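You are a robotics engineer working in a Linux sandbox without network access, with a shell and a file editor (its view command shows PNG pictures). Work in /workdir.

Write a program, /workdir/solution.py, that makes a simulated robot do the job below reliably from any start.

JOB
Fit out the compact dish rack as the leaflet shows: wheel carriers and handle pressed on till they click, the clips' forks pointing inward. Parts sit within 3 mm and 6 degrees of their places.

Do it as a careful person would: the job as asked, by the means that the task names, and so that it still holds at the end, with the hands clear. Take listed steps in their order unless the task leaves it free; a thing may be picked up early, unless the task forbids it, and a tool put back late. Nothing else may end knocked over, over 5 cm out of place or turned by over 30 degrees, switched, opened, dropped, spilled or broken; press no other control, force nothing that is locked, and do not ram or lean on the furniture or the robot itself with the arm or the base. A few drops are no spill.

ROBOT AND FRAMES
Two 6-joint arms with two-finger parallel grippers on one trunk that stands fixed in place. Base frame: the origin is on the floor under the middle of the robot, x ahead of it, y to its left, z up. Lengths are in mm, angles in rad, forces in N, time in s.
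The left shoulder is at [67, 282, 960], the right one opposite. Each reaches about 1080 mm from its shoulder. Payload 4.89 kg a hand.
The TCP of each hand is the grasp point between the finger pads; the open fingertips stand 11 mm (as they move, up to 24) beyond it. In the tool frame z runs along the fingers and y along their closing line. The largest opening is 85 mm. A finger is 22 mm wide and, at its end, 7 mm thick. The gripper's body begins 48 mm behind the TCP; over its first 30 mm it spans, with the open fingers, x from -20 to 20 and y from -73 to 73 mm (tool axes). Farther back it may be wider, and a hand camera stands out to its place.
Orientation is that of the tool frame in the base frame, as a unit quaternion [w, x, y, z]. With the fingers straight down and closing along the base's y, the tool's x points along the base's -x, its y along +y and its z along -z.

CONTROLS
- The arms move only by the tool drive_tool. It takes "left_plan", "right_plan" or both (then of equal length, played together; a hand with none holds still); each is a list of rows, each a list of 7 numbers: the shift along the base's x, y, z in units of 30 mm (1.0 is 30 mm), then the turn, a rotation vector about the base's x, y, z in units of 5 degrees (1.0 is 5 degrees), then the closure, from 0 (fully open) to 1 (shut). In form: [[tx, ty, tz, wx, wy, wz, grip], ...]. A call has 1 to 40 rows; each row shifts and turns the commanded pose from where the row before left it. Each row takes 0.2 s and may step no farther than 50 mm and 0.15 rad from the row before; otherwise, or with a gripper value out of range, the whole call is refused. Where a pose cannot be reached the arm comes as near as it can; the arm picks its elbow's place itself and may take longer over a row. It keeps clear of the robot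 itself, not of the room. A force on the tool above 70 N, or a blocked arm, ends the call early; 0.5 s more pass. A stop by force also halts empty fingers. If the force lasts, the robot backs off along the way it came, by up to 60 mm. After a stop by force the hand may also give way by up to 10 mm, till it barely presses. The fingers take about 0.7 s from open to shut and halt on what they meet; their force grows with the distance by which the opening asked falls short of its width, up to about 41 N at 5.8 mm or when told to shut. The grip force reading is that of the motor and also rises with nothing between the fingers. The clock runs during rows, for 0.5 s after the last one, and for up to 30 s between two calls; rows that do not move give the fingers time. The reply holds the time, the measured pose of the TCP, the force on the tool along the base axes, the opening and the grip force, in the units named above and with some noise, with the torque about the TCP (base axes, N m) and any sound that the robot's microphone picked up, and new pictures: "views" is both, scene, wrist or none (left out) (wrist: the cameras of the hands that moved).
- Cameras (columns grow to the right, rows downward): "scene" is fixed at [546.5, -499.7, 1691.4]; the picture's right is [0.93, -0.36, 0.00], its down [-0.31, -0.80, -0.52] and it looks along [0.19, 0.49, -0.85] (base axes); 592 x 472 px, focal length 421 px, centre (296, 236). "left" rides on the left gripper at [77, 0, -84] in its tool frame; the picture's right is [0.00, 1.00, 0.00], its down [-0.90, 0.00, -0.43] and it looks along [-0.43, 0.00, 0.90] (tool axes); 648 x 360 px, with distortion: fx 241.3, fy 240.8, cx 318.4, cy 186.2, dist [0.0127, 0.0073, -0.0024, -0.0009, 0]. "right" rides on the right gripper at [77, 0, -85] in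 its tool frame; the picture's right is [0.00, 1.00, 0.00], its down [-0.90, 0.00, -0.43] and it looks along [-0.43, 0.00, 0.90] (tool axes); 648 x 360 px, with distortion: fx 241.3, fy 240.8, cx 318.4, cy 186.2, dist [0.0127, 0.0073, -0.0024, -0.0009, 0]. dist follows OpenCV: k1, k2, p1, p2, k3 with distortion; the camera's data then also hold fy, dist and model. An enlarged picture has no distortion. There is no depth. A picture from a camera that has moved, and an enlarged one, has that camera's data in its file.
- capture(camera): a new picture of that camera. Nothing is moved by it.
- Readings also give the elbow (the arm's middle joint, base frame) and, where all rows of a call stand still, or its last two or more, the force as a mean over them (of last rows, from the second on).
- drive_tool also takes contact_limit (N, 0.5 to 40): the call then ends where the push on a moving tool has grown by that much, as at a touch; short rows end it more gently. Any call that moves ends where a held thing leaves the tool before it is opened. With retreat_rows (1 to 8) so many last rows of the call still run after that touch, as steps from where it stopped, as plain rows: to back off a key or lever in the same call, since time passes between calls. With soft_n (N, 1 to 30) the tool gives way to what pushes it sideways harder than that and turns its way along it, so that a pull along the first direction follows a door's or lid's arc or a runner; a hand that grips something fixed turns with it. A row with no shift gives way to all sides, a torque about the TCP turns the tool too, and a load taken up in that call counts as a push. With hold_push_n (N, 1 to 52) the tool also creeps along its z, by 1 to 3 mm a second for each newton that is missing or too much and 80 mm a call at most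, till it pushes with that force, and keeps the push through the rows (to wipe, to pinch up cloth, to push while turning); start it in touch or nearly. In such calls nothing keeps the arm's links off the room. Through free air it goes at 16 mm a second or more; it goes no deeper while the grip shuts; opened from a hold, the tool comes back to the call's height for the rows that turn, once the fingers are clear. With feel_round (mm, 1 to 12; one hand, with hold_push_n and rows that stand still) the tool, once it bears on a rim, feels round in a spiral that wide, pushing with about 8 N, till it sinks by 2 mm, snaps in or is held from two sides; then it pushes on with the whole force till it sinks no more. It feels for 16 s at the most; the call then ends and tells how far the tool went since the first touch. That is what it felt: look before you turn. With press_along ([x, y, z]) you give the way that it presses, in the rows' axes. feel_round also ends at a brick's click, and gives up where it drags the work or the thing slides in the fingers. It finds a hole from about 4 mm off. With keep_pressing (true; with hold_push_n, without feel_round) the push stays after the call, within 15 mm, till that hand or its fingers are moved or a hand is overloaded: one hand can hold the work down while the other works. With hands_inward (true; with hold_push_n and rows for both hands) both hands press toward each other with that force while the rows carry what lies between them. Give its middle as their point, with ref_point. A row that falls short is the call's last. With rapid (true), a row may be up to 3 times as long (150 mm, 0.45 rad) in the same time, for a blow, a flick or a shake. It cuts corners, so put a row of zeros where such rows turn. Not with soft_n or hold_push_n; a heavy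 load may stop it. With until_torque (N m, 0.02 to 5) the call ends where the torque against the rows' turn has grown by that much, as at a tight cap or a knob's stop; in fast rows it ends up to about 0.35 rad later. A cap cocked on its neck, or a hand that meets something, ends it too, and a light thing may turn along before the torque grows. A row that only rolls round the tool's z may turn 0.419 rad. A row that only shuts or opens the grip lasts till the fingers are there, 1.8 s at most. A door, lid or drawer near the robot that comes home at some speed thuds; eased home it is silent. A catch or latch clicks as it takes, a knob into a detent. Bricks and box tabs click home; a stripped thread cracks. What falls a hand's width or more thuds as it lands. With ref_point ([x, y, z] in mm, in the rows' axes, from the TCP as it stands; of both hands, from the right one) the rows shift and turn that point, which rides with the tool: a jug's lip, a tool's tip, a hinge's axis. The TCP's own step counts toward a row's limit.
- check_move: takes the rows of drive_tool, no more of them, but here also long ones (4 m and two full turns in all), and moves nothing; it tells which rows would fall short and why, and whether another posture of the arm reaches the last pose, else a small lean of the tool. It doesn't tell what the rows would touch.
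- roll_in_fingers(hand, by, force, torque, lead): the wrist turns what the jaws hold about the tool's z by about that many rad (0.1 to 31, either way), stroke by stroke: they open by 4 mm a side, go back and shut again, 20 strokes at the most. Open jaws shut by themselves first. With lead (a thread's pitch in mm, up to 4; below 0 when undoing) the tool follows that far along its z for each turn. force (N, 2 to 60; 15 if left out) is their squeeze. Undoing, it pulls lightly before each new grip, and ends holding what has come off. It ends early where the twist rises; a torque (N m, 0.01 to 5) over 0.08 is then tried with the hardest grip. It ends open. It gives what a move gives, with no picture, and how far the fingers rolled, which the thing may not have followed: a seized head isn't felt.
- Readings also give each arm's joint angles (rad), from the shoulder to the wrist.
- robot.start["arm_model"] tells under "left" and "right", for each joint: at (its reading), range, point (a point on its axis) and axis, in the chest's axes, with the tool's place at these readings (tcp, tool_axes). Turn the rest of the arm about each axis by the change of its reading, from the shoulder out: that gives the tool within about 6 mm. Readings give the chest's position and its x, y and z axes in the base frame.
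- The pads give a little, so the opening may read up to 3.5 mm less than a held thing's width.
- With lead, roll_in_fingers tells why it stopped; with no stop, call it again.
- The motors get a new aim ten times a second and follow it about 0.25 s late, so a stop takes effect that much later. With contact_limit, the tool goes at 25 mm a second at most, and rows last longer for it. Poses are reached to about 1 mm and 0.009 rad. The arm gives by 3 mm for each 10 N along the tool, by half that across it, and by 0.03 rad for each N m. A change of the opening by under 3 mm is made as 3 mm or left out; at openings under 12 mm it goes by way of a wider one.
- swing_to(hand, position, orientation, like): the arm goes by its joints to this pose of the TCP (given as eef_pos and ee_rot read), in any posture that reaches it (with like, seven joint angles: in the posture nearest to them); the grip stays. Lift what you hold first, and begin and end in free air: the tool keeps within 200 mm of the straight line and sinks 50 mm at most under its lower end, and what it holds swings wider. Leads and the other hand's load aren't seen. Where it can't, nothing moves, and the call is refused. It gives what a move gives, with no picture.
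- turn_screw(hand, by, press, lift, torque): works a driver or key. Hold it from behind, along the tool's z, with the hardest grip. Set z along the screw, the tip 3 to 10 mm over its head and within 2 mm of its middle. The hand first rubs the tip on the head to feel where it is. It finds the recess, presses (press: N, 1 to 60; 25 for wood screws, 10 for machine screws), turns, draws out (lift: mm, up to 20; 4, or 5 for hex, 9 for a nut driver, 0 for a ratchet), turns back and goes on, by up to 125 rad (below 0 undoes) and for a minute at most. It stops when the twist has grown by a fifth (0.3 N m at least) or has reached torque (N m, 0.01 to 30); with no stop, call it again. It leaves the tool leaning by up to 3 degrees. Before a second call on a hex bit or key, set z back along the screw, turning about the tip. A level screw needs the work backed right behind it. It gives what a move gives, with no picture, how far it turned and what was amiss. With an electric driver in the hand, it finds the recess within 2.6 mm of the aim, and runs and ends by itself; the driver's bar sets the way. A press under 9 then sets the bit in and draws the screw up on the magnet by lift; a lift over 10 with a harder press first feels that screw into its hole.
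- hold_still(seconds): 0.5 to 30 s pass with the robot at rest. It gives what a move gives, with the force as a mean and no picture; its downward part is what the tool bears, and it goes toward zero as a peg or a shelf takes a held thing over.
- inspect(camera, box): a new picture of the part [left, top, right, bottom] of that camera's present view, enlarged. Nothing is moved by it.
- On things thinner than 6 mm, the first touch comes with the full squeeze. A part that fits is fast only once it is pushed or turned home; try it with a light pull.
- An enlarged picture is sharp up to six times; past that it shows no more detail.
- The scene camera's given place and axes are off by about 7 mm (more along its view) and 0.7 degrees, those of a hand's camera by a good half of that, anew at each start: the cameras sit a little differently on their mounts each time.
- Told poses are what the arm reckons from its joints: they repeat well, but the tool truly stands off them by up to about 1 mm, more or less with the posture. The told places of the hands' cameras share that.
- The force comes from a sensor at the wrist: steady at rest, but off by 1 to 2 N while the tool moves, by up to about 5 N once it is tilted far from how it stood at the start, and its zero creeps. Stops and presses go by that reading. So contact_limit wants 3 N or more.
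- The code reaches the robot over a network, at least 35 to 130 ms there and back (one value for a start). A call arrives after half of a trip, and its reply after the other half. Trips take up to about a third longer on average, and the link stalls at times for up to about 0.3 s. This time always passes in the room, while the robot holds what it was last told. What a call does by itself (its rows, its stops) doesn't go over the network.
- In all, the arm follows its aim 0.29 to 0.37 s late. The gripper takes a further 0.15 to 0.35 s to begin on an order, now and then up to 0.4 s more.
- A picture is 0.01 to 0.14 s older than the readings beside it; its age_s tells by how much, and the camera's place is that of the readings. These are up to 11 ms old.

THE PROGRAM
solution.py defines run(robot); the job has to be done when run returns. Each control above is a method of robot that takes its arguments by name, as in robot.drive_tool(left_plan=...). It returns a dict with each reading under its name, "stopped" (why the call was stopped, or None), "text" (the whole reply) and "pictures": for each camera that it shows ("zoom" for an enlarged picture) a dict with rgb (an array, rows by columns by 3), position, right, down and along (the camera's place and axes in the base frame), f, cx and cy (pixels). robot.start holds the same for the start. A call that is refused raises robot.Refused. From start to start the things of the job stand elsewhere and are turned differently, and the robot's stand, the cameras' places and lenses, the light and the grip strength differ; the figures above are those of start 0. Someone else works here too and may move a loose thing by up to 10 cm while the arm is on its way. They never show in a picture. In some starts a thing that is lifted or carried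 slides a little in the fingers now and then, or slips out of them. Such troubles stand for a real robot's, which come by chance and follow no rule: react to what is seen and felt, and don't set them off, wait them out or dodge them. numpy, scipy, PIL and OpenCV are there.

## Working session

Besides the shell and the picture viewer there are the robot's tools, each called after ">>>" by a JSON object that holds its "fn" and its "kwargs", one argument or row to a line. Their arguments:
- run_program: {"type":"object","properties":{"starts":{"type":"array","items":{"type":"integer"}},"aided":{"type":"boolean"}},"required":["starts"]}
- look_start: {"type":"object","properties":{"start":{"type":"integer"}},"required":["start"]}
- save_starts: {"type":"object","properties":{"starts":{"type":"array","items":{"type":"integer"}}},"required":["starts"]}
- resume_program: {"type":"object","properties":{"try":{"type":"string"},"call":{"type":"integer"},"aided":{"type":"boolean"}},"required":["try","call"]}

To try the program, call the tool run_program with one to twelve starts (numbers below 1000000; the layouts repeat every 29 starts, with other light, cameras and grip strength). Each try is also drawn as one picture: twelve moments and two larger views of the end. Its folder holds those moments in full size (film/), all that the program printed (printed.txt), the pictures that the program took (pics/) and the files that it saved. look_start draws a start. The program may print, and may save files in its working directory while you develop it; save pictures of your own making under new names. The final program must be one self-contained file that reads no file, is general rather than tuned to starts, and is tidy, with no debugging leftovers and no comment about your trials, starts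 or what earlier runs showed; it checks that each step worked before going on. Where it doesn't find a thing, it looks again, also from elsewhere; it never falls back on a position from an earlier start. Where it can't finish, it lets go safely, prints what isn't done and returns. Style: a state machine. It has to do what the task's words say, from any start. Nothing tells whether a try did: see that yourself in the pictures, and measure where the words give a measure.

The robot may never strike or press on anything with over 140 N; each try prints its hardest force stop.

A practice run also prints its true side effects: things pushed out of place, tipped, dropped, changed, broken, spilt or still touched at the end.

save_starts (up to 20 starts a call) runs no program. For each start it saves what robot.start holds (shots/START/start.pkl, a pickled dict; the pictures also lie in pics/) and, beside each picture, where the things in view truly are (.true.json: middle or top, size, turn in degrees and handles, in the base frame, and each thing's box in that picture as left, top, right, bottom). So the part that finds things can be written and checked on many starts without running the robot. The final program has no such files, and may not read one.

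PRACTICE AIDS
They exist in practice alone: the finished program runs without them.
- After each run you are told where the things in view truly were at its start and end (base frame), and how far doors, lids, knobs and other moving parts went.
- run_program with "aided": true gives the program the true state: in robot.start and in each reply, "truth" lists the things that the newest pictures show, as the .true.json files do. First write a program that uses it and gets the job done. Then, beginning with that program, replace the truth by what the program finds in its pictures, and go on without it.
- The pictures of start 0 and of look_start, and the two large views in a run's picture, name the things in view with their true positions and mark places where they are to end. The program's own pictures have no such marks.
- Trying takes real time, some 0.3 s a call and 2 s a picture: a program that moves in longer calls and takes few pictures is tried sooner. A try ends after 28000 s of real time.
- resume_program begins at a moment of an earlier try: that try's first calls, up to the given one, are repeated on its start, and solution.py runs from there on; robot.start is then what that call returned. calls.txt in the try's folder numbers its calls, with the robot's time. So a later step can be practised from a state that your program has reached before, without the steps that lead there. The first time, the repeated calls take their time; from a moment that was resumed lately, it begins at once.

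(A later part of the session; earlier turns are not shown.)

```bash
cd /workdir && ls && cat build.sh && wc -l src/*.py && cat src/a_geometry.py
```

```text
ba.py
build.sh
d_left.npy
d_right.npy
dev.py
devtail.py
e1.py
e2.py
e3.py
e4.py
fit_parts.py
fit_rack.py
fit_rack2.py
fit_rack3.py
geo.py
metro.py
mont.py
off.py
old
ortho.py
ortho2.py
part_basket.pkl
part_cl.pkl
part_clip.pkl
part_cu.pkl
part_divs.pkl
part_handle.pkl
part_tine.pkl
pics
rack0.pkl
rack1.pkl
rack2.pkl
runs
sheet.py
shots
solution.py
src
start0
t1.py
t2.py
t3.py
t4.py
t5.py
t6.py
t7.py
truth.py
#!/bin/bash
cd /workdir; cat src/*.py "$@" > solution.py
  142 src/a_geometry.py
  141 src/c_shapes.py
   93 src/c_u_kinds.py
  251 src/d_view.py
  107 src/e_find.py
  120 src/f_arm.py
  137 src/g_scene.py
  991 total
"""Fits out the compact dish rack in the leaflet's order.

Each hand camera is calibrated on the rack and on its own fingers. Parts are found by
their colours, then measured by fitting models of their outlines to the pictures. A part
that one grasp can't take to its place is set down on the table and taken anew.
Lengths are in mm, forces in N; poses are 4 x 4 matrices.
"""
import functools
import itertools
from collections import namedtuple

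import cv2
import numpy as np
from scipy import ndimage
from scipy.spatial import ConvexHull
from scipy.spatial.transform import Rotation

# ---------------------------------------------------------------- geometry

X, Y, Z = np.eye(3)


def turn(axis, degrees):
    return Rotation.from_rotvec(np.radians(degrees) * np.asarray(axis, float)).as_matrix()


def frame(rotation=None, position=(0, 0, 0)):
    T = np.eye(4)
    if rotation is not None:
        T[:3, :3] = rotation
    T[:3, 3] = position
    return T


def inverse(T):
    return frame(T[:3, :3].T, -T[:3, :3].T @ T[:3, 3])


def apply(T, points):
    return np.asarray(points, float) @ T[:3, :3].T + T[:3, 3]


def shifted(T, shift):
    moved = np.array(T, float)
    moved[..., :3, 3] += shift
    return moved


def twist(six, centre=np.zeros(3)):
    """A shift (mm) and a turn (rad) about centre, as one transform."""
    R = Rotation.from_rotvec(six[3:]).as_matrix()
    return frame(R, six[:3] + centre - R @ centre)


def rotation_between(A, B):
    return Rotation.from_matrix(B[:3, :3] @ A[:3, :3].T).as_rotvec()


def gap(A, B):
    """How far two poses lie apart, in mm and in degrees."""
    return np.linalg.norm(A[:3, 3] - B[:3, 3]), np.degrees(np.linalg.norm(rotation_between(A, B)))


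def unit(v):
    return v / np.maximum(np.linalg.norm(v, axis=-1, keepdims=True), 1e-9)


def ramp(value, zero, one):
    return np.clip((value - zero) / (one - zero), 0.0, 1.0)


def spread_out(points, count):
    """So many of the points, as far from each other as may be."""
    chosen, distance = [0], np.full(len(points), np.inf)
    for _ in range(min(count, len(points)) - 1):
        distance = np.minimum(distance, np.linalg.norm(points - points[chosen[-1]], axis=1))
        chosen.append(distance.argmax())
    return points[chosen]


class Solid:
    """A convex piece: the hull of its corners, grown by a radius. Only traced ones give edges."""

    def __init__(self, corners, tint, radius=0.0, traced=True):
        self.corners, self.tint = np.asarray(corners, float), tint
        self.radius, self.traced = radius, traced
        points = self.corners
        if len(points) == 2:
            along = unit(points[1] - points[0])
            side = unit(np.cross(along, (0.3, 0.5, 0.81)))
            ring = [turn(along, a) @ side * 0.01 for a in range(0, 360, 45)]
            points = (points[:, None] + ring).reshape(-1, 3)
        planes = ConvexHull(points).equations
        planes = planes[np.unique(planes.round(4) + 0.0, axis=0, return_index=True)[1]]
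        self.planes = planes - (0, 0, 0, radius)


Body = namedtuple("Body", "solids pose")


def about(half, middle=0.0):
    return middle - half, middle + half


def box(x, y, z, tint, radius=0.0, traced=True):
    spans = [(min(s) + radius, max(s) - radius) for s in (x, y, z)]
    return Solid(list(itertools.product(*spans)), tint, radius, traced)


def rod(start, end, radius, tint):
    return Solid([start, end], tint, radius)


def corners_of(solids):
    return np.concatenate([s.corners + sign * s.radius * axis
                           for s in solids for sign in (-1, 1) for axis in (X, Y, Z)])


def middle_of(body):
    corners = apply(body.pose, corners_of(body.solids))
    return (corners.min(axis=0) + corners.max(axis=0)) / 2


def depth_inside(solids, points):
    """How deep points lie in the solids; negative outside."""
    return np.max([-(points @ s.planes[:, :3].T + s.planes[:, 3]).max(axis=-1) for s in solids], axis=0)


def first_hit(body, origins, ways):
    """Distance along each ray to the first solid of body, and that solid's index."""
    local = inverse(body.pose)
    origins, ways = apply(local, origins), np.atleast_2d(ways) @ local[:3, :3].T
    count = max(len(np.atleast_2d(origins)), len(ways))
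    nearest, which = np.full(count, np.inf), np.full(count, -1)
    for index, solid in enumerate(body.solids if count and len(ways) else ()):
        slope = solid.planes[:, :3] @ ways.T
        slope[np.abs(slope) < 1e-9] = 1e-9
        reach = -(solid.planes[:, :3] @ np.atleast_2d(origins).T + solid.planes[:, 3:]) / slope
        enter = np.where(slope < 0, reach, 0).max(axis=0)
        hit = (enter < np.where(slope > 0, reach, np.inf).min(axis=0)) & (enter < nearest)
        nearest[hit], which[hit] = enter[hit], index
    return nearest, which
```

```bash
cd /workdir && cat src/c_shapes.py src/c_u_kinds.py
```

```text
# ---------------------------------------------------------------- shapes
# Every shape stands on its origin with z up, as it does in the finished rack.

BOTH = (-1, 1)
PEG_ROWS = (-38.8, 1.2, 41.2, 81.2, 121.2)
POSTS = (21.1, 101.1)
GROOVES = (-46.0, 0.0, 46.0)


def rack_shape():
    solids = [box(about(130.5), about(163.8), (0, 19.7), "wood")]
    for s in BOTH:
        for z in (22, 64.9, 97.7):
            solids += [rod((118 * s, -141, z), (118 * s, 141, z), 2, "wire"),
                       rod((-105, 154.2 * s, z), (105, 154.2 * s, z), 2, "wire")]
        solids += [rod((118 * s, y, 32), (118 * s, y, 97), 2, "wire") for y in range(-140, 141, 40)]
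        solids += [rod((x, 154.2 * s, 32), (x, 154.2 * s, 97), 2, "wire") for x in (-85, -30, 30, 85)]
        solids += [rod((30 * s, -144, 22), (30 * s, 144, 22), 2, "wire"),
                   box((76.4 * s, 102.5 * s), (-145, 139), (24, 27.8), "dark"),
                   box((96 * s, 101 * s), (-139, -80), (27.8, 40), "dark", traced=False),
                   box((76.4 * s, 96 * s), (-144.3, -139.3), (27.8, 40), "dark", traced=False),
                   box((76.4 * s, 96 * s), (-79.5, -74.5), (27.8, 40), "dark", traced=False),
                   box((120.5 * s, 130.5 * s), about(105), (19.7, 26), "wood", traced=False),
                   box(about(12), (156.5 * s, 163.8 * s), (19.7, 26), "wood", traced=False)]
        for t in BOTH:
            solids += [box(about(12, 64 * s), (152.4 * t, 188 * t), (31.6, 31.7), "steel"),
                       box(about(11.2, 64 * s), (153 * t, 187.2 * t), (22, 31), "table", traced=False),
                       box(about(7, 64 * s), about(2, 180 * t), (31.7, 47.7), "steel", traced=False)]
    solids += [rod((-108, y, 22.5), (108, y, 22.5), 2, "wire") for y in range(-140, 141, 40)]
    for y in POSTS:
        solids += [box(about(9.8, 118), about(9.8, y), (94, 101.7), "dark", 0.8),
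                   box(about(3.5, 118), about(3.5, y), (101.7, 118.3), "dark", 0.8)]
    return solids + [box(about(6.7, -118), about(44), (101.6, 101.7), "steel"),
                     box(about(6.2, -118), about(43.5), (94, 101), "table", traced=False),
                     box(about(2, -118), about(24.7), (101.7, 117.7), "steel", traced=False)]


def carrier_shape():
    solids = [box(about(9.8), about(18), (16, 34.5), "grey"), box(about(9.9), about(18), (34, 46), "grey", 1.5)]
    angles = np.radians(np.arange(0, 360, 15))
    for s in BOTH:
        solids.append(Solid([(x, 34.7 * s + 16 * np.cos(a), 16 + 16 * np.sin(a))
                             for x in about(6.5) for a in angles], "white"))
        solids += [box((7.3 * t, 9.8 * t), (17.5 * s, 39.6 * s), (13.2, 23.8), "grey") for t in BOTH]
    return solids


def tine_shape():
    solids = [box(about(6), about(16), (4, 64), "blue", 1.5), rod((0, -77, 8.2), (0, 77, 8.2), 2.5, "wire")]
    for s in BOTH:
        solids.append(box(about(12), about(8, 85 * s), (0, 14), "blue", 0.5))
        solids += [rod((0, y * s, 10), (0, y * s, 48), 1.8, "wire") for y in (33, 51, 69)]
    return solids


def basket_shape():
    solids = [box(about(29), about(95), (0, 3), "dark")]
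    for s in BOTH:
        solids += [box((26 * s, 29 * s), about(95), (72, 75), "grey"),
                   box(about(29), (92 * s, 95 * s), (72, 75), "grey"),
                   box((26 * s, 28.8 * s), about(94), (3, 72), "dark", traced=False),
                   box(about(28), (92 * s, 94.8 * s), (3, 72), "dark", traced=False)]
        solids += [box((26 * s, 29 * s), (92 * t, 95 * t), (3, 72), "dark") for t in BOTH]
        solids += [box((22 * s, 26 * s), about(5, y), (3, 73), "dark", traced=False) for y in GROOVES]
    return solids


def divider_shape():
    return [box(about(1.5), about(25.5), (0, 72), "white"), box(about(3), about(16), (72, 92), "white", 1)]


def clip_shape():
    prong = ((4.2, 26), (9.9, 26), (3.4, 42), (9.9, 46), (7.7, 49.7), (8.3, 49.7))
    return ([box(about(10), about(10), (0, 18), "white", 0.5), box(about(10), (10, 26), (0, 5), "white", 0.5),
             box(about(3.8), about(3.8), (18, 18.05), "hole"), box(about(4.3), about(4.3), (-0.05, 0), "hole")]
            + [Solid([(x * s, y, z) for x, y in prong for z in (0, 5)], "white") for s in BOTH])


def handle_shape():
    return ([box(about(9), about(55), (0, 28), "blue", 1.5), box(about(3), about(25.5), (-0.05, 0), "slot")]
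            + [box((9 * s, 9.1 * s), about(47), (5, 18), "steel") for s in BOTH])


def holder_shape():
    return [box(about(60), about(34), (0, 26), "wood")]


def fingertip(width):
    """How far the fingertips stand beyond the TCP at this opening."""
    return np.sqrt(57.15 ** 2 - (width / 2 - 5) ** 2) - 32.3


def finger_shape(width):
    """Both fingers in the tool frame. Each pad has a light strip on the side that faces the camera."""
    tip, solids = fingertip(width), []
    profile = [(s * x, tip - z) for s in BOTH for x, z in ((11, 37), (11, 3.5), (10, 1), (7.5, 0))]
    for s in BOTH:
        def across(near, far):
            return s * (width / 2 - 0.4 + near), s * (width / 2 - 0.4 + far)

        solids += [Solid([(x, y, z) for x, z in profile for y in across(0, 7)], "black"),
                   box((11, 11.05), across(0, 7), (tip - 37, tip - 2.5), "grey"),
                   box(about(8), across(6, 14), (tip - 40, tip - 5), "black", traced=False),
                   box(about(8), across(-1.5, 18), (tip - 60, tip - 38), "black", traced=False),
                   box(about(15), across(3, 38), (-70, tip - 43), "black", traced=False)]
    return solids


RACK, HOLDER = rack_shape(), holder_shape()
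HOLDER_SLOTS = [frame(None, (x, 0, 5)) for x in (-40, 0, 40)]


def skin(front, back, pitch):
    """Points on the faces of a piece that tapers between two rectangles, each (x span, y span, z)."""
    (front_low, front_high), (back_low, back_high) = [np.array([x, y, (z, z)], float).T for x, y, z in (front, back)]
    sizes = np.maximum(np.abs(front_high - front_low), np.abs(back_high - back_low)) + abs(back[2] - front[2]) * Z
    shares = np.stack(np.meshgrid(*[np.linspace(0, 1, int(np.ceil(n / pitch)) + 1) for n in sizes]), axis=-1).reshape(-1, 3)
    shares = shares[(shares[:, :2] % 1 == 0).any(axis=1) | (shares[:, 2] == 0)]
    depth = shares[:, 2:]
    return (front_low + shares * (front_high - front_low)) * (1 - depth) + (back_low + shares * (back_high - back_low)) * depth


@functools.lru_cache(maxsize=None)
def hand_points(width, opening):
    """Points on the hand, in the tool frame, that cover its fingers from this opening down to this width."""
    tip, inner, outer = fingertip(width), width / 2 + 0.8, opening / 2
    pad, backing = (inner, outer + 7), (outer + 7, outer + 13.5)
    finger = np.concatenate([
        skin((about(8), pad, tip), (about(11), pad, tip - 3.2), 4),
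        skin((about(11), pad, tip - 7), (about(11), pad, tip - 38), 6),
        skin((about(7.5), backing, tip - 6), (about(8), backing, tip - 38), 8),
        skin((about(15), (inner, outer + 20), tip - 39), (about(16), (inner, outer + 36), tip - 47), 8),
        skin((about(16), (inner, outer + 37), tip - 54), (about(22), (0, 79), -62), 12)])
    return np.concatenate([
        finger, finger * (1, -1, 1),
        skin((about(22), about(79), -70), (about(24), about(79), -100), 15),
        skin((about(38), about(40), -85), (about(42), about(42), -230), 22),
        skin(((-60, -35), about(30), -84), ((-60, -35), about(30), -128), 15),
        skin(((62, 97), about(18), -83), ((40, 106), about(18), -124), 15)])


# ---------------------------------------------------------------- kinds of parts and ways to grasp them

HALF_TURN, QUARTER_TURN = frame(turn(Z, 180)), turn(Z, 90)
UPRIGHT, ON_SIDE, UPSIDE_DOWN = np.eye(3), turn(Y, 90), turn(Y, 180)
STEEPEST_GRASP = 62.0

# Two opposite faces: their middle, the axis and width between them, how far the fingertips
# may go past the middle, and how much wider the fingers open on each side.
Site = namedtuple("Site", "middle axis width depth play")
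Grasp = namedtuple("Grasp", "tool width opening cost fits")


class Kind:
    """A kind of part.

    seats: its places, in the frame of the rack or of the host that it goes into.
    engage: how far it slides onto its seat; touch: the force that tells that it is held up on the way.
    lean: how far the hand may lean while it puts the part on.
    """

    def __init__(self, name, solids, rests, sites, seats, engage, touch, lean, host=None, clicks=False, symmetric=True):
        self.name, self.solids, self.sites, self.seats, self.host = name, solids, sites, seats, host
        self.engage, self.touch, self.lean, self.clicks = engage, touch, lean, clicks
        self.corners = corners_of(solids)
        self.twins = [np.eye(4), HALF_TURN] if symmetric else [np.eye(4)]
        self.looks = [frame(R, -(self.corners @ R.T)[:, 2].min() * Z) for R in rests]
        self.rests = self.looks + [r @ twin for twin in self.twins[1:] for r in self.looks if abs(r[2, 2]) < 0.9]
        self.points = self.surface_points()

    def surface_points(self):
        low, high = self.corners.min(axis=0), self.corners.max(axis=0)
        grid = np.stack(np.meshgrid(*[np.linspace(a, b, int((b - a) / 2.5) + 2) for a, b in zip(low, high)]), axis=-1).reshape(-1, 3)
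        return spread_out(grid[np.abs(depth_inside(self.solids, grid)) < 1.3], 160)

    def rest_of(self, pose):
        return int(np.argmax([rest[2, :3] @ pose[2, :3] for rest in self.rests]))

    def grasps(self):
        """For every site and direction, the firmest grasp for each set of rest poses that it suits."""
        best = {}
        for site, angle, flip in itertools.product(self.sites, range(0, 360, 15), BOTH):
            along = turn(site.axis, angle) @ np.roll(site.axis, 1)
            R = np.column_stack([np.cross(flip * site.axis, along), flip * site.axis, along])
            possible = tuple(bool(-rest[2, :3] @ along > np.cos(np.radians(STEEPEST_GRASP)) and abs(rest[2, :3] @ site.axis) < 0.05)
                             for rest in self.rests)
            for sunk, aside in itertools.product(np.arange(site.depth, -3, -1.5), (0, -2, 2)) if any(possible) else ():
                tool = frame(R, site.middle + (sunk - fingertip(site.width)) * along + aside * R[:, 0])
                grasp = self.grasp_at(site, tool, possible)
                if grasp:
                    key = id(site), angle, flip, grasp.fits
                    best[key] = min(best.get(key, grasp), grasp, key=lambda g: g.cost)
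                    if grasp.fits == possible:
                        break
        return list(best.values())

    def grasp_at(self, site, tool, possible):
        """The grasp with this tool pose, if it is firm and can come down onto the part in some rest pose."""
        pad = np.mgrid[-10:11:2.0, site.width / 2 - 0.9:site.width / 2:1, -36:0:2.0].reshape(3, -1).T + (fingertip(site.width) + 1) * Z
        area = 4 * min((depth_inside(self.solids, apply(tool, pad * (1, s, 1))) > 0).sum() for s in BOTH)
        if area < 24:
            return None
        opening = site.width + 2 * site.play
        hand = apply(tool, hand_points(site.width, opening))
        near = hand[np.all(np.abs(hand - site.middle) < 105, axis=1)]
        fits = tuple(bool(ok and apply(rest, hand)[:, 2].min() > 2.0 and np.isinf(
            first_hit(Body(self.solids, np.eye(4)), near - 1.2 * rest[2, :3], rest[2, :3])[0]).all())
            for ok, rest in zip(possible, self.rests))
        return Grasp(tool, site.width, opening, 150 / area, fits) if any(fits) else None


CARRIER = Kind("wheel carrier", carrier_shape(), [UPRIGHT, ON_SIDE, UPSIDE_DOWN],
               [Site((0, 0, 39), Y, 36, 7.5, 5), Site((0, 0, 34), X, 19.8, 6, 5), Site((0, 0, 31), Z, 30, 7.5, 5)],
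               [frame(QUARTER_TURN, (64 * s, 180 * t, 15.7)) for t in BOTH for s in BOTH], 16, 14, 16, clicks=True)
TINE_ROW = Kind("tine row", tine_shape(), [UPRIGHT, turn(Y, 96.8)],
                [Site((0, 0, 50), X, 12, 10.5, 5), Site((0, 0, 57), Y, 32, 6, 4)],
                [frame(QUARTER_TURN, (0, y, 27.8)) for y in PEG_ROWS], 12, 5, 31)
BASKET = Kind("basket", basket_shape(), [UPRIGHT, ON_SIDE],
              [Site((27.5 * s, 23 * t, 62), X, 3, 12, 6) for s in BOTH for t in BOTH]
              + [Site((0, 93.5 * t, 62), Y, 3, 12, 5) for t in BOTH],
              [frame(QUARTER_TURN, (0, -109.4, 27.8))], 12.2, 6, 31)
DIVIDER = Kind("divider", divider_shape(), [UPRIGHT, turn(Y, 88.8)],
               [Site((0, 0, 83), X, 6, 7.5, 6), Site((0, 0, 83), Y, 32, 7.5, 5)],
               [frame(QUARTER_TURN, (0, y, 4)) for y in GROOVES], 71, 5, 46, host=BASKET)
CLIP = Kind("clip", clip_shape(), [UPRIGHT, ON_SIDE, turn(Y, -90), UPSIDE_DOWN],
            [Site((0, 0, 10), X, 20, 7.5, 5), Site((0, 0, 11), Y, 20, 4.5, 5)],
            [frame(QUARTER_TURN, (118, y, 101.7)) for y in POSTS], 17, 8, 31, symmetric=False)
HANDLE = Kind("handle", handle_shape(), [UPRIGHT, ON_SIDE, UPSIDE_DOWN, turn(X, 90)],
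              [Site((0, 0, 15), X, 18, 9, 5), Site((0, 0, 14), Z, 28, 7.5, 5)],
              [frame(None, (-118, 0, 101.7))], 16, 12, 31, clicks=True)
LEAFLET_ORDER = (CARRIER, TINE_ROW, BASKET, DIVIDER, CLIP, HANDLE)
```

```bash
cd /workdir && cat src/d_view.py src/e_find.py
```

```text
# ---------------------------------------------------------------- fitting outlines to pictures

# Rough warmth and lightness of each surface: they tell which way an edge runs.
TINTS = {"table": (0.65, 0.0), "wood": (0.42, 0.7), "white": (0.08, 1.05), "wire": (0.02, 0.55),
         "steel": (0.05, 0.4), "grey": (0.0, 0.25), "dark": (0.0, -0.55), "black": (0.05, -1.6),
         "blue": (-1.2, -0.4), "hole": (0.2, 0.0), "slot": (-1.2, -1.6)}


def warmth_of(rgb):
    return (rgb[..., 0] - rgb[..., 2]) / rgb.mean(axis=-1)


def light_of(rgb):
    return np.log(rgb.mean(axis=-1))


class View:
    """A picture without distortion, and the pose of the camera that took it."""

    def __init__(self, picture, told_mount, mount, width):
        axes = np.array([picture["right"], picture["down"], picture["along"]], float).T
        self.tool = frame(Rotation.from_matrix(axes).as_matrix(), picture["position"]) @ inverse(told_mount)
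        self.mount, self.finger_solids = mount, finger_shape(width)
        self.focal = float(picture["f"])
        self.centre = np.array([picture["cx"], picture["cy"]], float) - 0.5
        self.rgb = cv2.GaussianBlur(np.array(picture["rgb"][..., :3], np.float32), (0, 0), 0.7) + 5.0
        self.size = np.array(self.rgb.shape[1::-1])

    @property
    def pose(self):
        return self.tool @ self.mount

    @property
    def fingers(self):
        return Body(self.finger_solids, self.tool)

    @property
    def eye(self):
        return self.pose[:3, 3]

    def masks(self):
        """How much each pixel looks like each kind of surface, judged against the table's colour."""
        red, green, blue = np.moveaxis(np.log(self.rgb), -1, 0)
        warm, leafy, light = red - blue, green - (red + blue) / 2, (red + green + blue) / 3
        brown = warm > max(0.5, np.quantile(warm, 0.97) - 0.22)
        warm = warm - (np.median(warm[brown]) if brown.mean() > 0.02 else 0.75)
        light = light - np.median(light[brown] if brown.mean() > 0.02 else light)
        plain = ramp(warm, -0.3, -0.45) * ramp(warm, -1.15, -0.95)
        bluish = ramp(warm, -0.9, -1.15) * ramp(leafy, 0.15, 0.05)
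        table = ramp(warm - 0.3 * np.maximum(light - 0.3, 0), -0.36, -0.22)
        masks = {"table": table, "timber": ramp(warm, -0.5, -0.38), "blue": bluish, "steel": 1 - bluish, "wire": plain,
                 "wood": ramp(warm, -0.52, -0.42) * ramp(warm, -0.08, -0.18) * ramp(light, 0.0, 0.3),
                 "white": plain * ramp(light, 0.35, 0.7), "grey": plain * ramp(light, 1.05, 0.75),
                 "dark": plain * ramp(light, 0.7, 0.3), "hole": ramp(light, 1.0, 0.5), "slot": ramp(light, -0.6, -1.1),
                 "seen": np.ones_like(table)}
        clear = ~self.silhouette([self.fingers], 4.0)
        return {name: (mask * clear).astype(np.float32) for name, mask in masks.items()}

    def project(self, points):
        q = (np.asarray(points, float) - self.eye) @ self.pose[:3, :3]
        depth = np.maximum(q[..., 2], 1.0)
        return self.focal * q[..., :2] / depth[..., None] + self.centre, depth

    def rays(self, pixels):
        return unit(np.column_stack([(pixels - self.centre) / self.focal, np.ones(len(pixels))]) @ self.pose[:3, :3].T)

    def holds(self, pixels, border=0):
        return np.all((pixels >= border) & (pixels <= self.size - 1 - border), axis=-1)

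    def colours(self, pixels):
        return cv2.remap(self.rgb, pixels.astype(np.float32), None, cv2.INTER_LINEAR, borderMode=cv2.BORDER_REPLICATE)

    def silhouette(self, bodies, grow=0.0):
        """Mask of the pixels that the bodies, grown by so many mm, cover."""
        mask = np.zeros(self.size[::-1], np.uint8)
        for body in bodies:
            for solid in body.solids:
                pixels, depth = self.project(apply(body.pose, solid.corners))
                if depth.min() > 5:
                    hull = cv2.convexHull(np.clip(pixels, -9000, 9000).round().astype(np.int32))
                    cv2.fillConvexPoly(mask, hull, 1)
                    width = int(2 * (solid.radius + grow) * self.focal / depth.mean())
                    cv2.polylines(mask, [hull], True, 1, min(max(width, 1), 200))
        return mask > 0


def outline(view, body, scenery):
    """Visible points on the outlines of a body's solids: place, outward normal, expected contrast."""
    found = [np.zeros((0, 7))]
    for index, solid in enumerate(body.solids):
        corners = apply(body.pose, solid.corners)
        pixels, depth = view.project(corners)
        if not solid.traced or depth.min() < 15:
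            continue
        hull = cv2.convexHull(pixels.astype(np.float32), returnPoints=False).ravel()
        ends = np.roll(hull, -1)
        spacing = np.clip(2.5 * view.focal / depth.mean(), 4.0, 8.0)
        marks = np.r_[0, np.cumsum(np.linalg.norm(pixels[ends] - pixels[hull], axis=1))]
        stations = np.arange(spacing / 2, marks[-1], max(spacing, marks[-1] / 600))
        edge = np.searchsorted(marks, stations) - 1
        along = corners[ends[edge]] - corners[hull[edge]]
        points = corners[hull[edge]] + along * ((stations - marks[edge]) / np.diff(marks)[edge])[:, None]
        normals = unit(np.cross(along, points - view.eye))
        found.append(np.column_stack([points + solid.radius * normals, normals, np.full(len(edge), index)]))
    found = np.concatenate(found)
    found = found[view.holds(view.project(found[:, :3])[0], 4)]
    points, normals, owner = found[:, :3], found[:, 3:6], found[:, 6].astype(int)
    distance = np.linalg.norm(points - view.eye, axis=1)
    step = np.maximum(0.7, 1.2 * distance / view.focal)[:, None]
    inner, inner_owner = first_hit(body, view.eye, unit(points - 0.3 * normals - view.eye))
    seen = (inner_owner == owner) | (inner > distance - 0.5)
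    behind, backdrop = np.full(len(points), np.inf), np.tile(TINTS["table"], (len(points), 1))
    outer_rays = unit(points + step * normals - view.eye)
    for other in [body, *scenery]:
        hit, which = first_hit(other, view.eye, outer_rays)
        nearer = hit < behind
        behind[nearer] = hit[nearer]
        backdrop[nearer] = np.array([TINTS[s.tint] for s in other.solids])[which[nearer]]
    contrast = backdrop - np.array([TINTS[s.tint] for s in body.solids])[owner]
    contrast *= np.abs(contrast) > (0.2, 0.6)
    seen &= contrast.any(axis=1) & (behind > distance - 2.5)
    return points[seen], normals[seen], contrast[seen]


def edge_strengths(view, points, normals, contrast, span):
    """Edges of the expected sense across each outline point, pixel by pixel up to span either way."""
    pixels = view.project(points)[0]
    across = unit(view.project(points + 0.1 * normals)[0] - pixels)
    line = pixels[:, None] + np.arange(-span - 2, span + 3)[:, None] * across[:, None]
    sideways = (across[:, ::-1] * (1, -1))[:, None]
    rgb = np.mean([view.colours(line + offset * sideways) for offset in (-1.5, 0, 1.5)], axis=0)
    warmth, light = warmth_of(rgb), light_of(rgb)
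    warmer = (warmth[:, 4:] - warmth[:, :-4]) * np.sign(contrast[:, :1]) / np.sqrt(np.abs(contrast[:, :1]) + 1e-6)
    lighter = (light[:, 4:] - light[:, :-4]) * np.sign(contrast[:, 1:])
    agrees = np.maximum(ramp(warmer, 0.02, 0.2), ramp(lighter, 0.05, 0.45))
    slope = np.linalg.norm(rgb[:, 3:-1] - rgb[:, 1:-3], axis=2)
    peak = np.zeros(slope.shape, bool)
    peak[:, 1:-1] = (slope[:, 1:-1] >= slope[:, 2:]) & (slope[:, 1:-1] > slope[:, :-2])
    before, after = np.roll(slope, 1, axis=1), np.roll(slope, -1, axis=1)
    places = np.arange(-span, span + 1) + np.clip((before - after) / np.minimum(2 * (before - 2 * slope + after), -1e-6), -0.5, 0.5)
    sharpness = slope / rgb[:, 2:-2].mean(axis=2)
    return across, places, peak * agrees * ramp(sharpness, 0.03, 0.12) * (0.6 + 0.4 * slope / slope.max(axis=1, keepdims=True).clip(1e-6))


def best_guess(strengths, slopes):
    """Searches widely for the values whose shifts of the outline meet the most edges."""
    random, (count, size) = np.random.default_rng(0), slopes.shape
    span = strengths.shape[1] // 2
    guesses = np.zeros((1, size))
    for scatter in (1.2, 0.4, 0.13):
        blur = max(1.0, 0.22 * scatter * np.linalg.norm(slopes, axis=1).mean())
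        bell = np.exp(-0.5 * ((np.arange(2 * span + 1)[:, None] - np.arange(2 * span + 1)) / blur) ** 2)
        near = np.minimum(strengths @ bell, 1.0)
        guesses = np.concatenate([guesses, guesses[np.arange(1500) % len(guesses)] + scatter * random.normal(size=(1500, size))])
        at = np.clip(np.rint(guesses @ slopes.T).astype(int) + span, 0, 2 * span)
        merit = near[np.arange(count), at].mean(axis=1) - 0.004 * (guesses ** 2).sum(axis=1)
        guesses = guesses[np.argsort(-merit)[:30]]
    return guesses[0]


Term = namedtuple("Term", "view solids pose_of scenery")
Fit = namedtuple("Fit", "values support count")


def fit_outlines(terms, spread, search=0.0):
    """Finds the values that best lay each term's solids, at pose_of(values), on its picture's edges.

    The values are expected within spread of zero; the outline may start up to search mm off.
    Support is the share of the outline that has an edge on it in the end.
    """
    spread = np.asarray(spread, float)
    values, nudges = np.zeros(len(spread)), np.diag(1e-3 * spread)
    for reach in ([search] if search else []) + [3.0, 1.5]:
        traces = []
        for view, solids, pose_of, scenery in terms:
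            points, normals, contrast = outline(view, Body(solids, pose_of(values)), scenery)
            if len(points):
                traces.append((view, pose_of, points, normals, contrast, view.focal / view.project(points)[1]))
        if not traces:
            return Fit(values, 0.0, 0)
        scale = np.concatenate([trace[-1] for trace in traces])
        span = int(np.clip(reach * np.quantile(scale, 0.8) + 3, 4, 110))
        rows = []
        for view, pose_of, points, normals, contrast, _ in traces:
            across, places, strengths = edge_strengths(view, points, normals, contrast, span)
            local = apply(inverse(pose_of(values)), points)
            moved = np.array([view.project(apply(pose_of(values + nudge), local))[0] for nudge in [0, *nudges]])
            rows.append((places, strengths, 1e3 * ((moved[1:] - moved[0]) * across).sum(axis=2).T))
        places, strengths, slopes = map(np.concatenate, zip(*rows))
        step = best_guess(strengths, slopes) if reach == search else np.zeros(len(spread))
        noise, index = 0.7 + 0.25 * scale, np.arange(len(scale))
        for slack in (2.5, 1.7, 1.2, 1.0) if reach > 2 else (1.2, 1.0, 1.0):
            merit = strengths / (1 + ((places - (slopes @ step)[:, None]) / (slack * noise)[:, None]) ** 2) ** 2
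            best = merit.argmax(axis=1)
            weight = merit[index, best] / noise ** 2 / 4
            normal = slopes.T @ (slopes * weight[:, None]) + np.eye(len(spread))
            step = np.linalg.solve(normal, slopes.T @ (weight * places[index, best]) - values / spread)
        values = values + step * spread
    on_edge = np.abs(places[index, best] - slopes @ step) < 1.3 * noise
    return Fit(values, float(np.mean(on_edge * ramp(strengths[index, best], 0.05, 0.3))), len(scale))


def fit_pose(views, body, scenery, spread, search=0.0, axes=np.eye(3)):
    """Refines a body's pose; spread holds its likely shifts and turns along the given axes."""
    centre = middle_of(body)
    views = [v for v in views if v.holds(v.project(centre)[0], -v.size[1] / 2)]

    def pose_of(values):
        return twist(np.r_[axes @ values[:3], axes @ values[3:]], centre) @ body.pose

    fit = fit_outlines([Term(v, body.solids, pose_of, [v.fingers, *scenery]) for v in views], spread, search)
    return pose_of(fit.values), fit


def likeness(views, body, scenery):
    """The share of a body's visible pixels that have its tints."""
    hits = total = 0.0
    for view in views:
        rows, columns = np.nonzero(view.silhouette([body]) & (view.masks["seen"] > 0))
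        stride = len(rows) // 400 + 1
        rows, columns = rows[::stride], columns[::stride]
        rays = view.rays(np.column_stack([columns, rows]))
        distance, which = first_hit(body, view.eye, rays)
        for other in scenery:
            which[first_hit(other, view.eye, rays)[0] < distance] = -1
        for index, solid in enumerate(body.solids):
            hits += view.masks[solid.tint][rows[which == index], columns[which == index]].sum()
        total += (which >= 0).sum()
    return hits / max(total, 1)


def calibrate(views, finger_view, rack=None):
    """Corrects the camera's mount in views from one hand, by its fingers and by the rack; returns the rack's pose."""
    def rack_at(values):
        return twist(values[6:], rack[:3, 3]) @ rack

    def term(view, solids, pose_of, scenery):
        return Term(view, solids, lambda values: view.pose @ inverse(view.pose @ twist(values[:6])) @ pose_of(values), scenery)

    terms = [term(finger_view, finger_view.finger_solids, lambda values: finger_view.tool, [])]
    if rack is None:
        fit = fit_outlines(terms, [4, 4, 8, 0.001, 0.001, 0.007], 18)
    else:
        fit = fit_outlines(3 * terms + [term(view, RACK, rack_at, [view.fingers]) for view in views],
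                           [2, 2, 3, 0.008, 0.008, 0.006, 3, 3, 2, 0.002, 0.002, 0.01])
    for view in (finger_view, *views):
        view.mount = view.mount @ twist(fit.values[:6])
    return None if rack is None else rack_at(fit.values), fit


# ---------------------------------------------------------------- finding things on the table

CELL, CORNER, CELLS = 2.0, np.array([440.0, -800.0]), (420, 800)
PLACES = CORNER + CELL * np.moveaxis(np.indices(CELLS), 0, -1)


def cells_of(points):
    index = np.rint((points[..., :2] - CORNER) / CELL).astype(int)
    return np.clip(index[..., 0], 0, CELLS[0] - 1), np.clip(index[..., 1], 0, CELLS[1] - 1)


def disc(radius):
    reach = int(round(radius / CELL))
    return cv2.getStructuringElement(cv2.MORPH_ELLIPSE, (2 * reach + 1,) * 2)


class Survey:
    """What a set of views shows on level planes above the table."""

    def __init__(self, views, table):
        self.views, self.table, self.layers = views, table, {}
        self.masks = [view.masks for view in views]
        patches, _ = ndimage.label(cv2.morphologyEx((self.open_at(0, "table") > 0.5).astype(np.uint8), cv2.MORPH_OPEN, disc(8)))
        areas = np.bincount(patches.ravel(), weights=patches.ravel() > 0)
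        self.top = np.zeros(CELLS, np.uint8)
        if areas.any():
            bare = (areas > 0.15 * areas.max())[patches].astype(np.uint8)
            cv2.fillConvexPoly(self.top, cv2.convexHull(cv2.findNonZero(bare)), 1)

    def laid_out(self, images, height):
        for view, image in zip(self.views, images):
            plane = np.column_stack([CELL * Y, CELL * X, np.r_[CORNER, self.table + height] - view.eye])
            lens = np.column_stack([view.focal * X, view.focal * Y, np.r_[view.centre, 1]])
            yield cv2.warpPerspective(image, lens @ view.pose[:3, :3].T @ plane, CELLS[::-1], flags=cv2.INTER_LINEAR | cv2.WARP_INVERSE_MAP)

    def shows(self, tint, height):
        """The share of the views that show this tint at each place of the plane."""
        key = tint, int(round(height / 3))
        if key not in self.layers:
            total = sum(self.laid_out([m[tint] for m in self.masks], 3 * key[1]))
            self.layers[key] = total if tint == "seen" else total / np.maximum(self.shows("seen", height), 0.5)
        return self.layers[key]

    def open_at(self, height, onto="timber"):
        """Whether some view looks through each place of the plane onto bare wood."""
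        key = "open", onto, int(round(height / 3))
        if key not in self.layers:
            self.layers[key] = functools.reduce(np.maximum, self.laid_out([m[onto] for m in self.masks], 3 * key[2]))
        return self.layers[key]

    def candidates(self, solids, rest, count, period=360):
        """The likeliest poses of a shape that lies in this rest pose and looks the same after a period's turn."""
        yaws = np.arange(0, period, 3 if solids is RACK else 6)
        groups, ring, anchor = template(solids, rest)
        start = (self.shows(*anchor[:2]) > 0.45) & (self.top > 0)
        start[1::2], start[:, 1::2] = False, False
        places = PLACES[start]
        merits = np.zeros((len(yaws), len(places)))
        floor = np.maximum(self.open_at(0), 1 - self.top)
        for row, yaw in zip(merits, yaws):
            R = turn(Z, yaw)[:2, :2]
            alive, merit = np.arange(len(places)), np.ones(len(places))
            for tint, points in groups:
                merit *= np.mean([self.shows(tint, p[2])[cells_of(places[alive] + R @ p[:2])] for p in points], axis=0) ** (1 / len(groups))
                alive, merit = alive[merit > 0.45], merit[merit > 0.45]
            around = [cells_of(places[alive] + R @ p[:2]) for p in ring]
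            row[alive] = merit * np.mean([np.maximum(floor[c], self.open_at(p[2])[c]) for p, c in zip(ring, around)], axis=0)
        found = []
        while len(found) < count and merits.size and merits.max() > 0.3:
            k, n = np.unravel_index(merits.argmax(), merits.shape)
            found.append((merits[k, n], frame(turn(Z, yaws[k]), np.r_[places[n], self.table]) @ shifted(rest, np.r_[-anchor[2], 0])))
            alike = np.abs((yaws - yaws[k] + period / 2) % period - period / 2) < 50
            merits[np.ix_(alike, np.linalg.norm(places - places[n], axis=1) < 25)] = 0
        return found

    def strangers(self, bodies):
        """Heights that things other than the table and these bodies may have."""
        odd = [(m["seen"] - m["timber"]) * ~v.silhouette(bodies, 5.0) for v, m in zip(self.views, self.masks)]
        standing = (sum(self.laid_out(odd, 0)) > 0.5) | (self.shows("seen", 0) < 0.5)
        standing &= (self.open_at(0) < 0.5) & (cv2.erode(self.top, disc(8)) > 0)
        standing = cv2.morphologyEx(standing.astype(np.uint8), cv2.MORPH_OPEN, disc(6)) > 0
        heights = np.zeros(CELLS, np.float32)
        for height in range(15, 331, 15):
            heights[standing] = height
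            standing &= self.open_at(height, "table") < 0.7
        return heights


def template(solids, rest):
    """Points on a resting shape's upper faces by tint, points just around it, and the anchor they start from."""
    corners = apply(rest, corners_of(solids))
    low, high = corners.min(axis=0) - 10, corners.max(axis=0) + 10
    pitch = max(1.0, (high - low).max() / 150)
    grid = np.stack(np.meshgrid(*[np.arange(low[k], high[k], pitch) for k in (0, 1)], [500.0], indexing="ij"), axis=-1)[:, :, 0]
    distance, which = first_hit(Body(solids, rest), grid.reshape(-1, 3), -Z)
    grid[..., 2] -= np.minimum(distance, 500).reshape(grid.shape[:2])
    tints = np.array([s.tint for s in solids] + ["table"])[which].reshape(grid.shape[:2])
    depths = {tint: ndimage.distance_transform_edt(tints == tint) * pitch for tint in sorted(set(tints.ravel()) - {"table", "wire", "hole", "slot"})}
    main = max(depths, key=lambda tint: depths[tint].max() - 99 * (tint == "steel"))
    anchor = grid.reshape(-1, 3)[depths[main].argmax()]
    offset = np.r_[anchor[:2], 0]
    groups = [(tint, spread_out(grid[depth >= min(3.0, depth.max())] - offset, 14)) for tint, depth in depths.items()]
    away, (rows, columns) = ndimage.distance_transform_edt(tints == "table", return_indices=True)
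    grid[..., 2] = grid[rows, columns, 2]
    return groups, spread_out(grid[np.abs(away * pitch - 6) <= pitch] - offset, 28), (main, anchor[2], anchor[:2])
```

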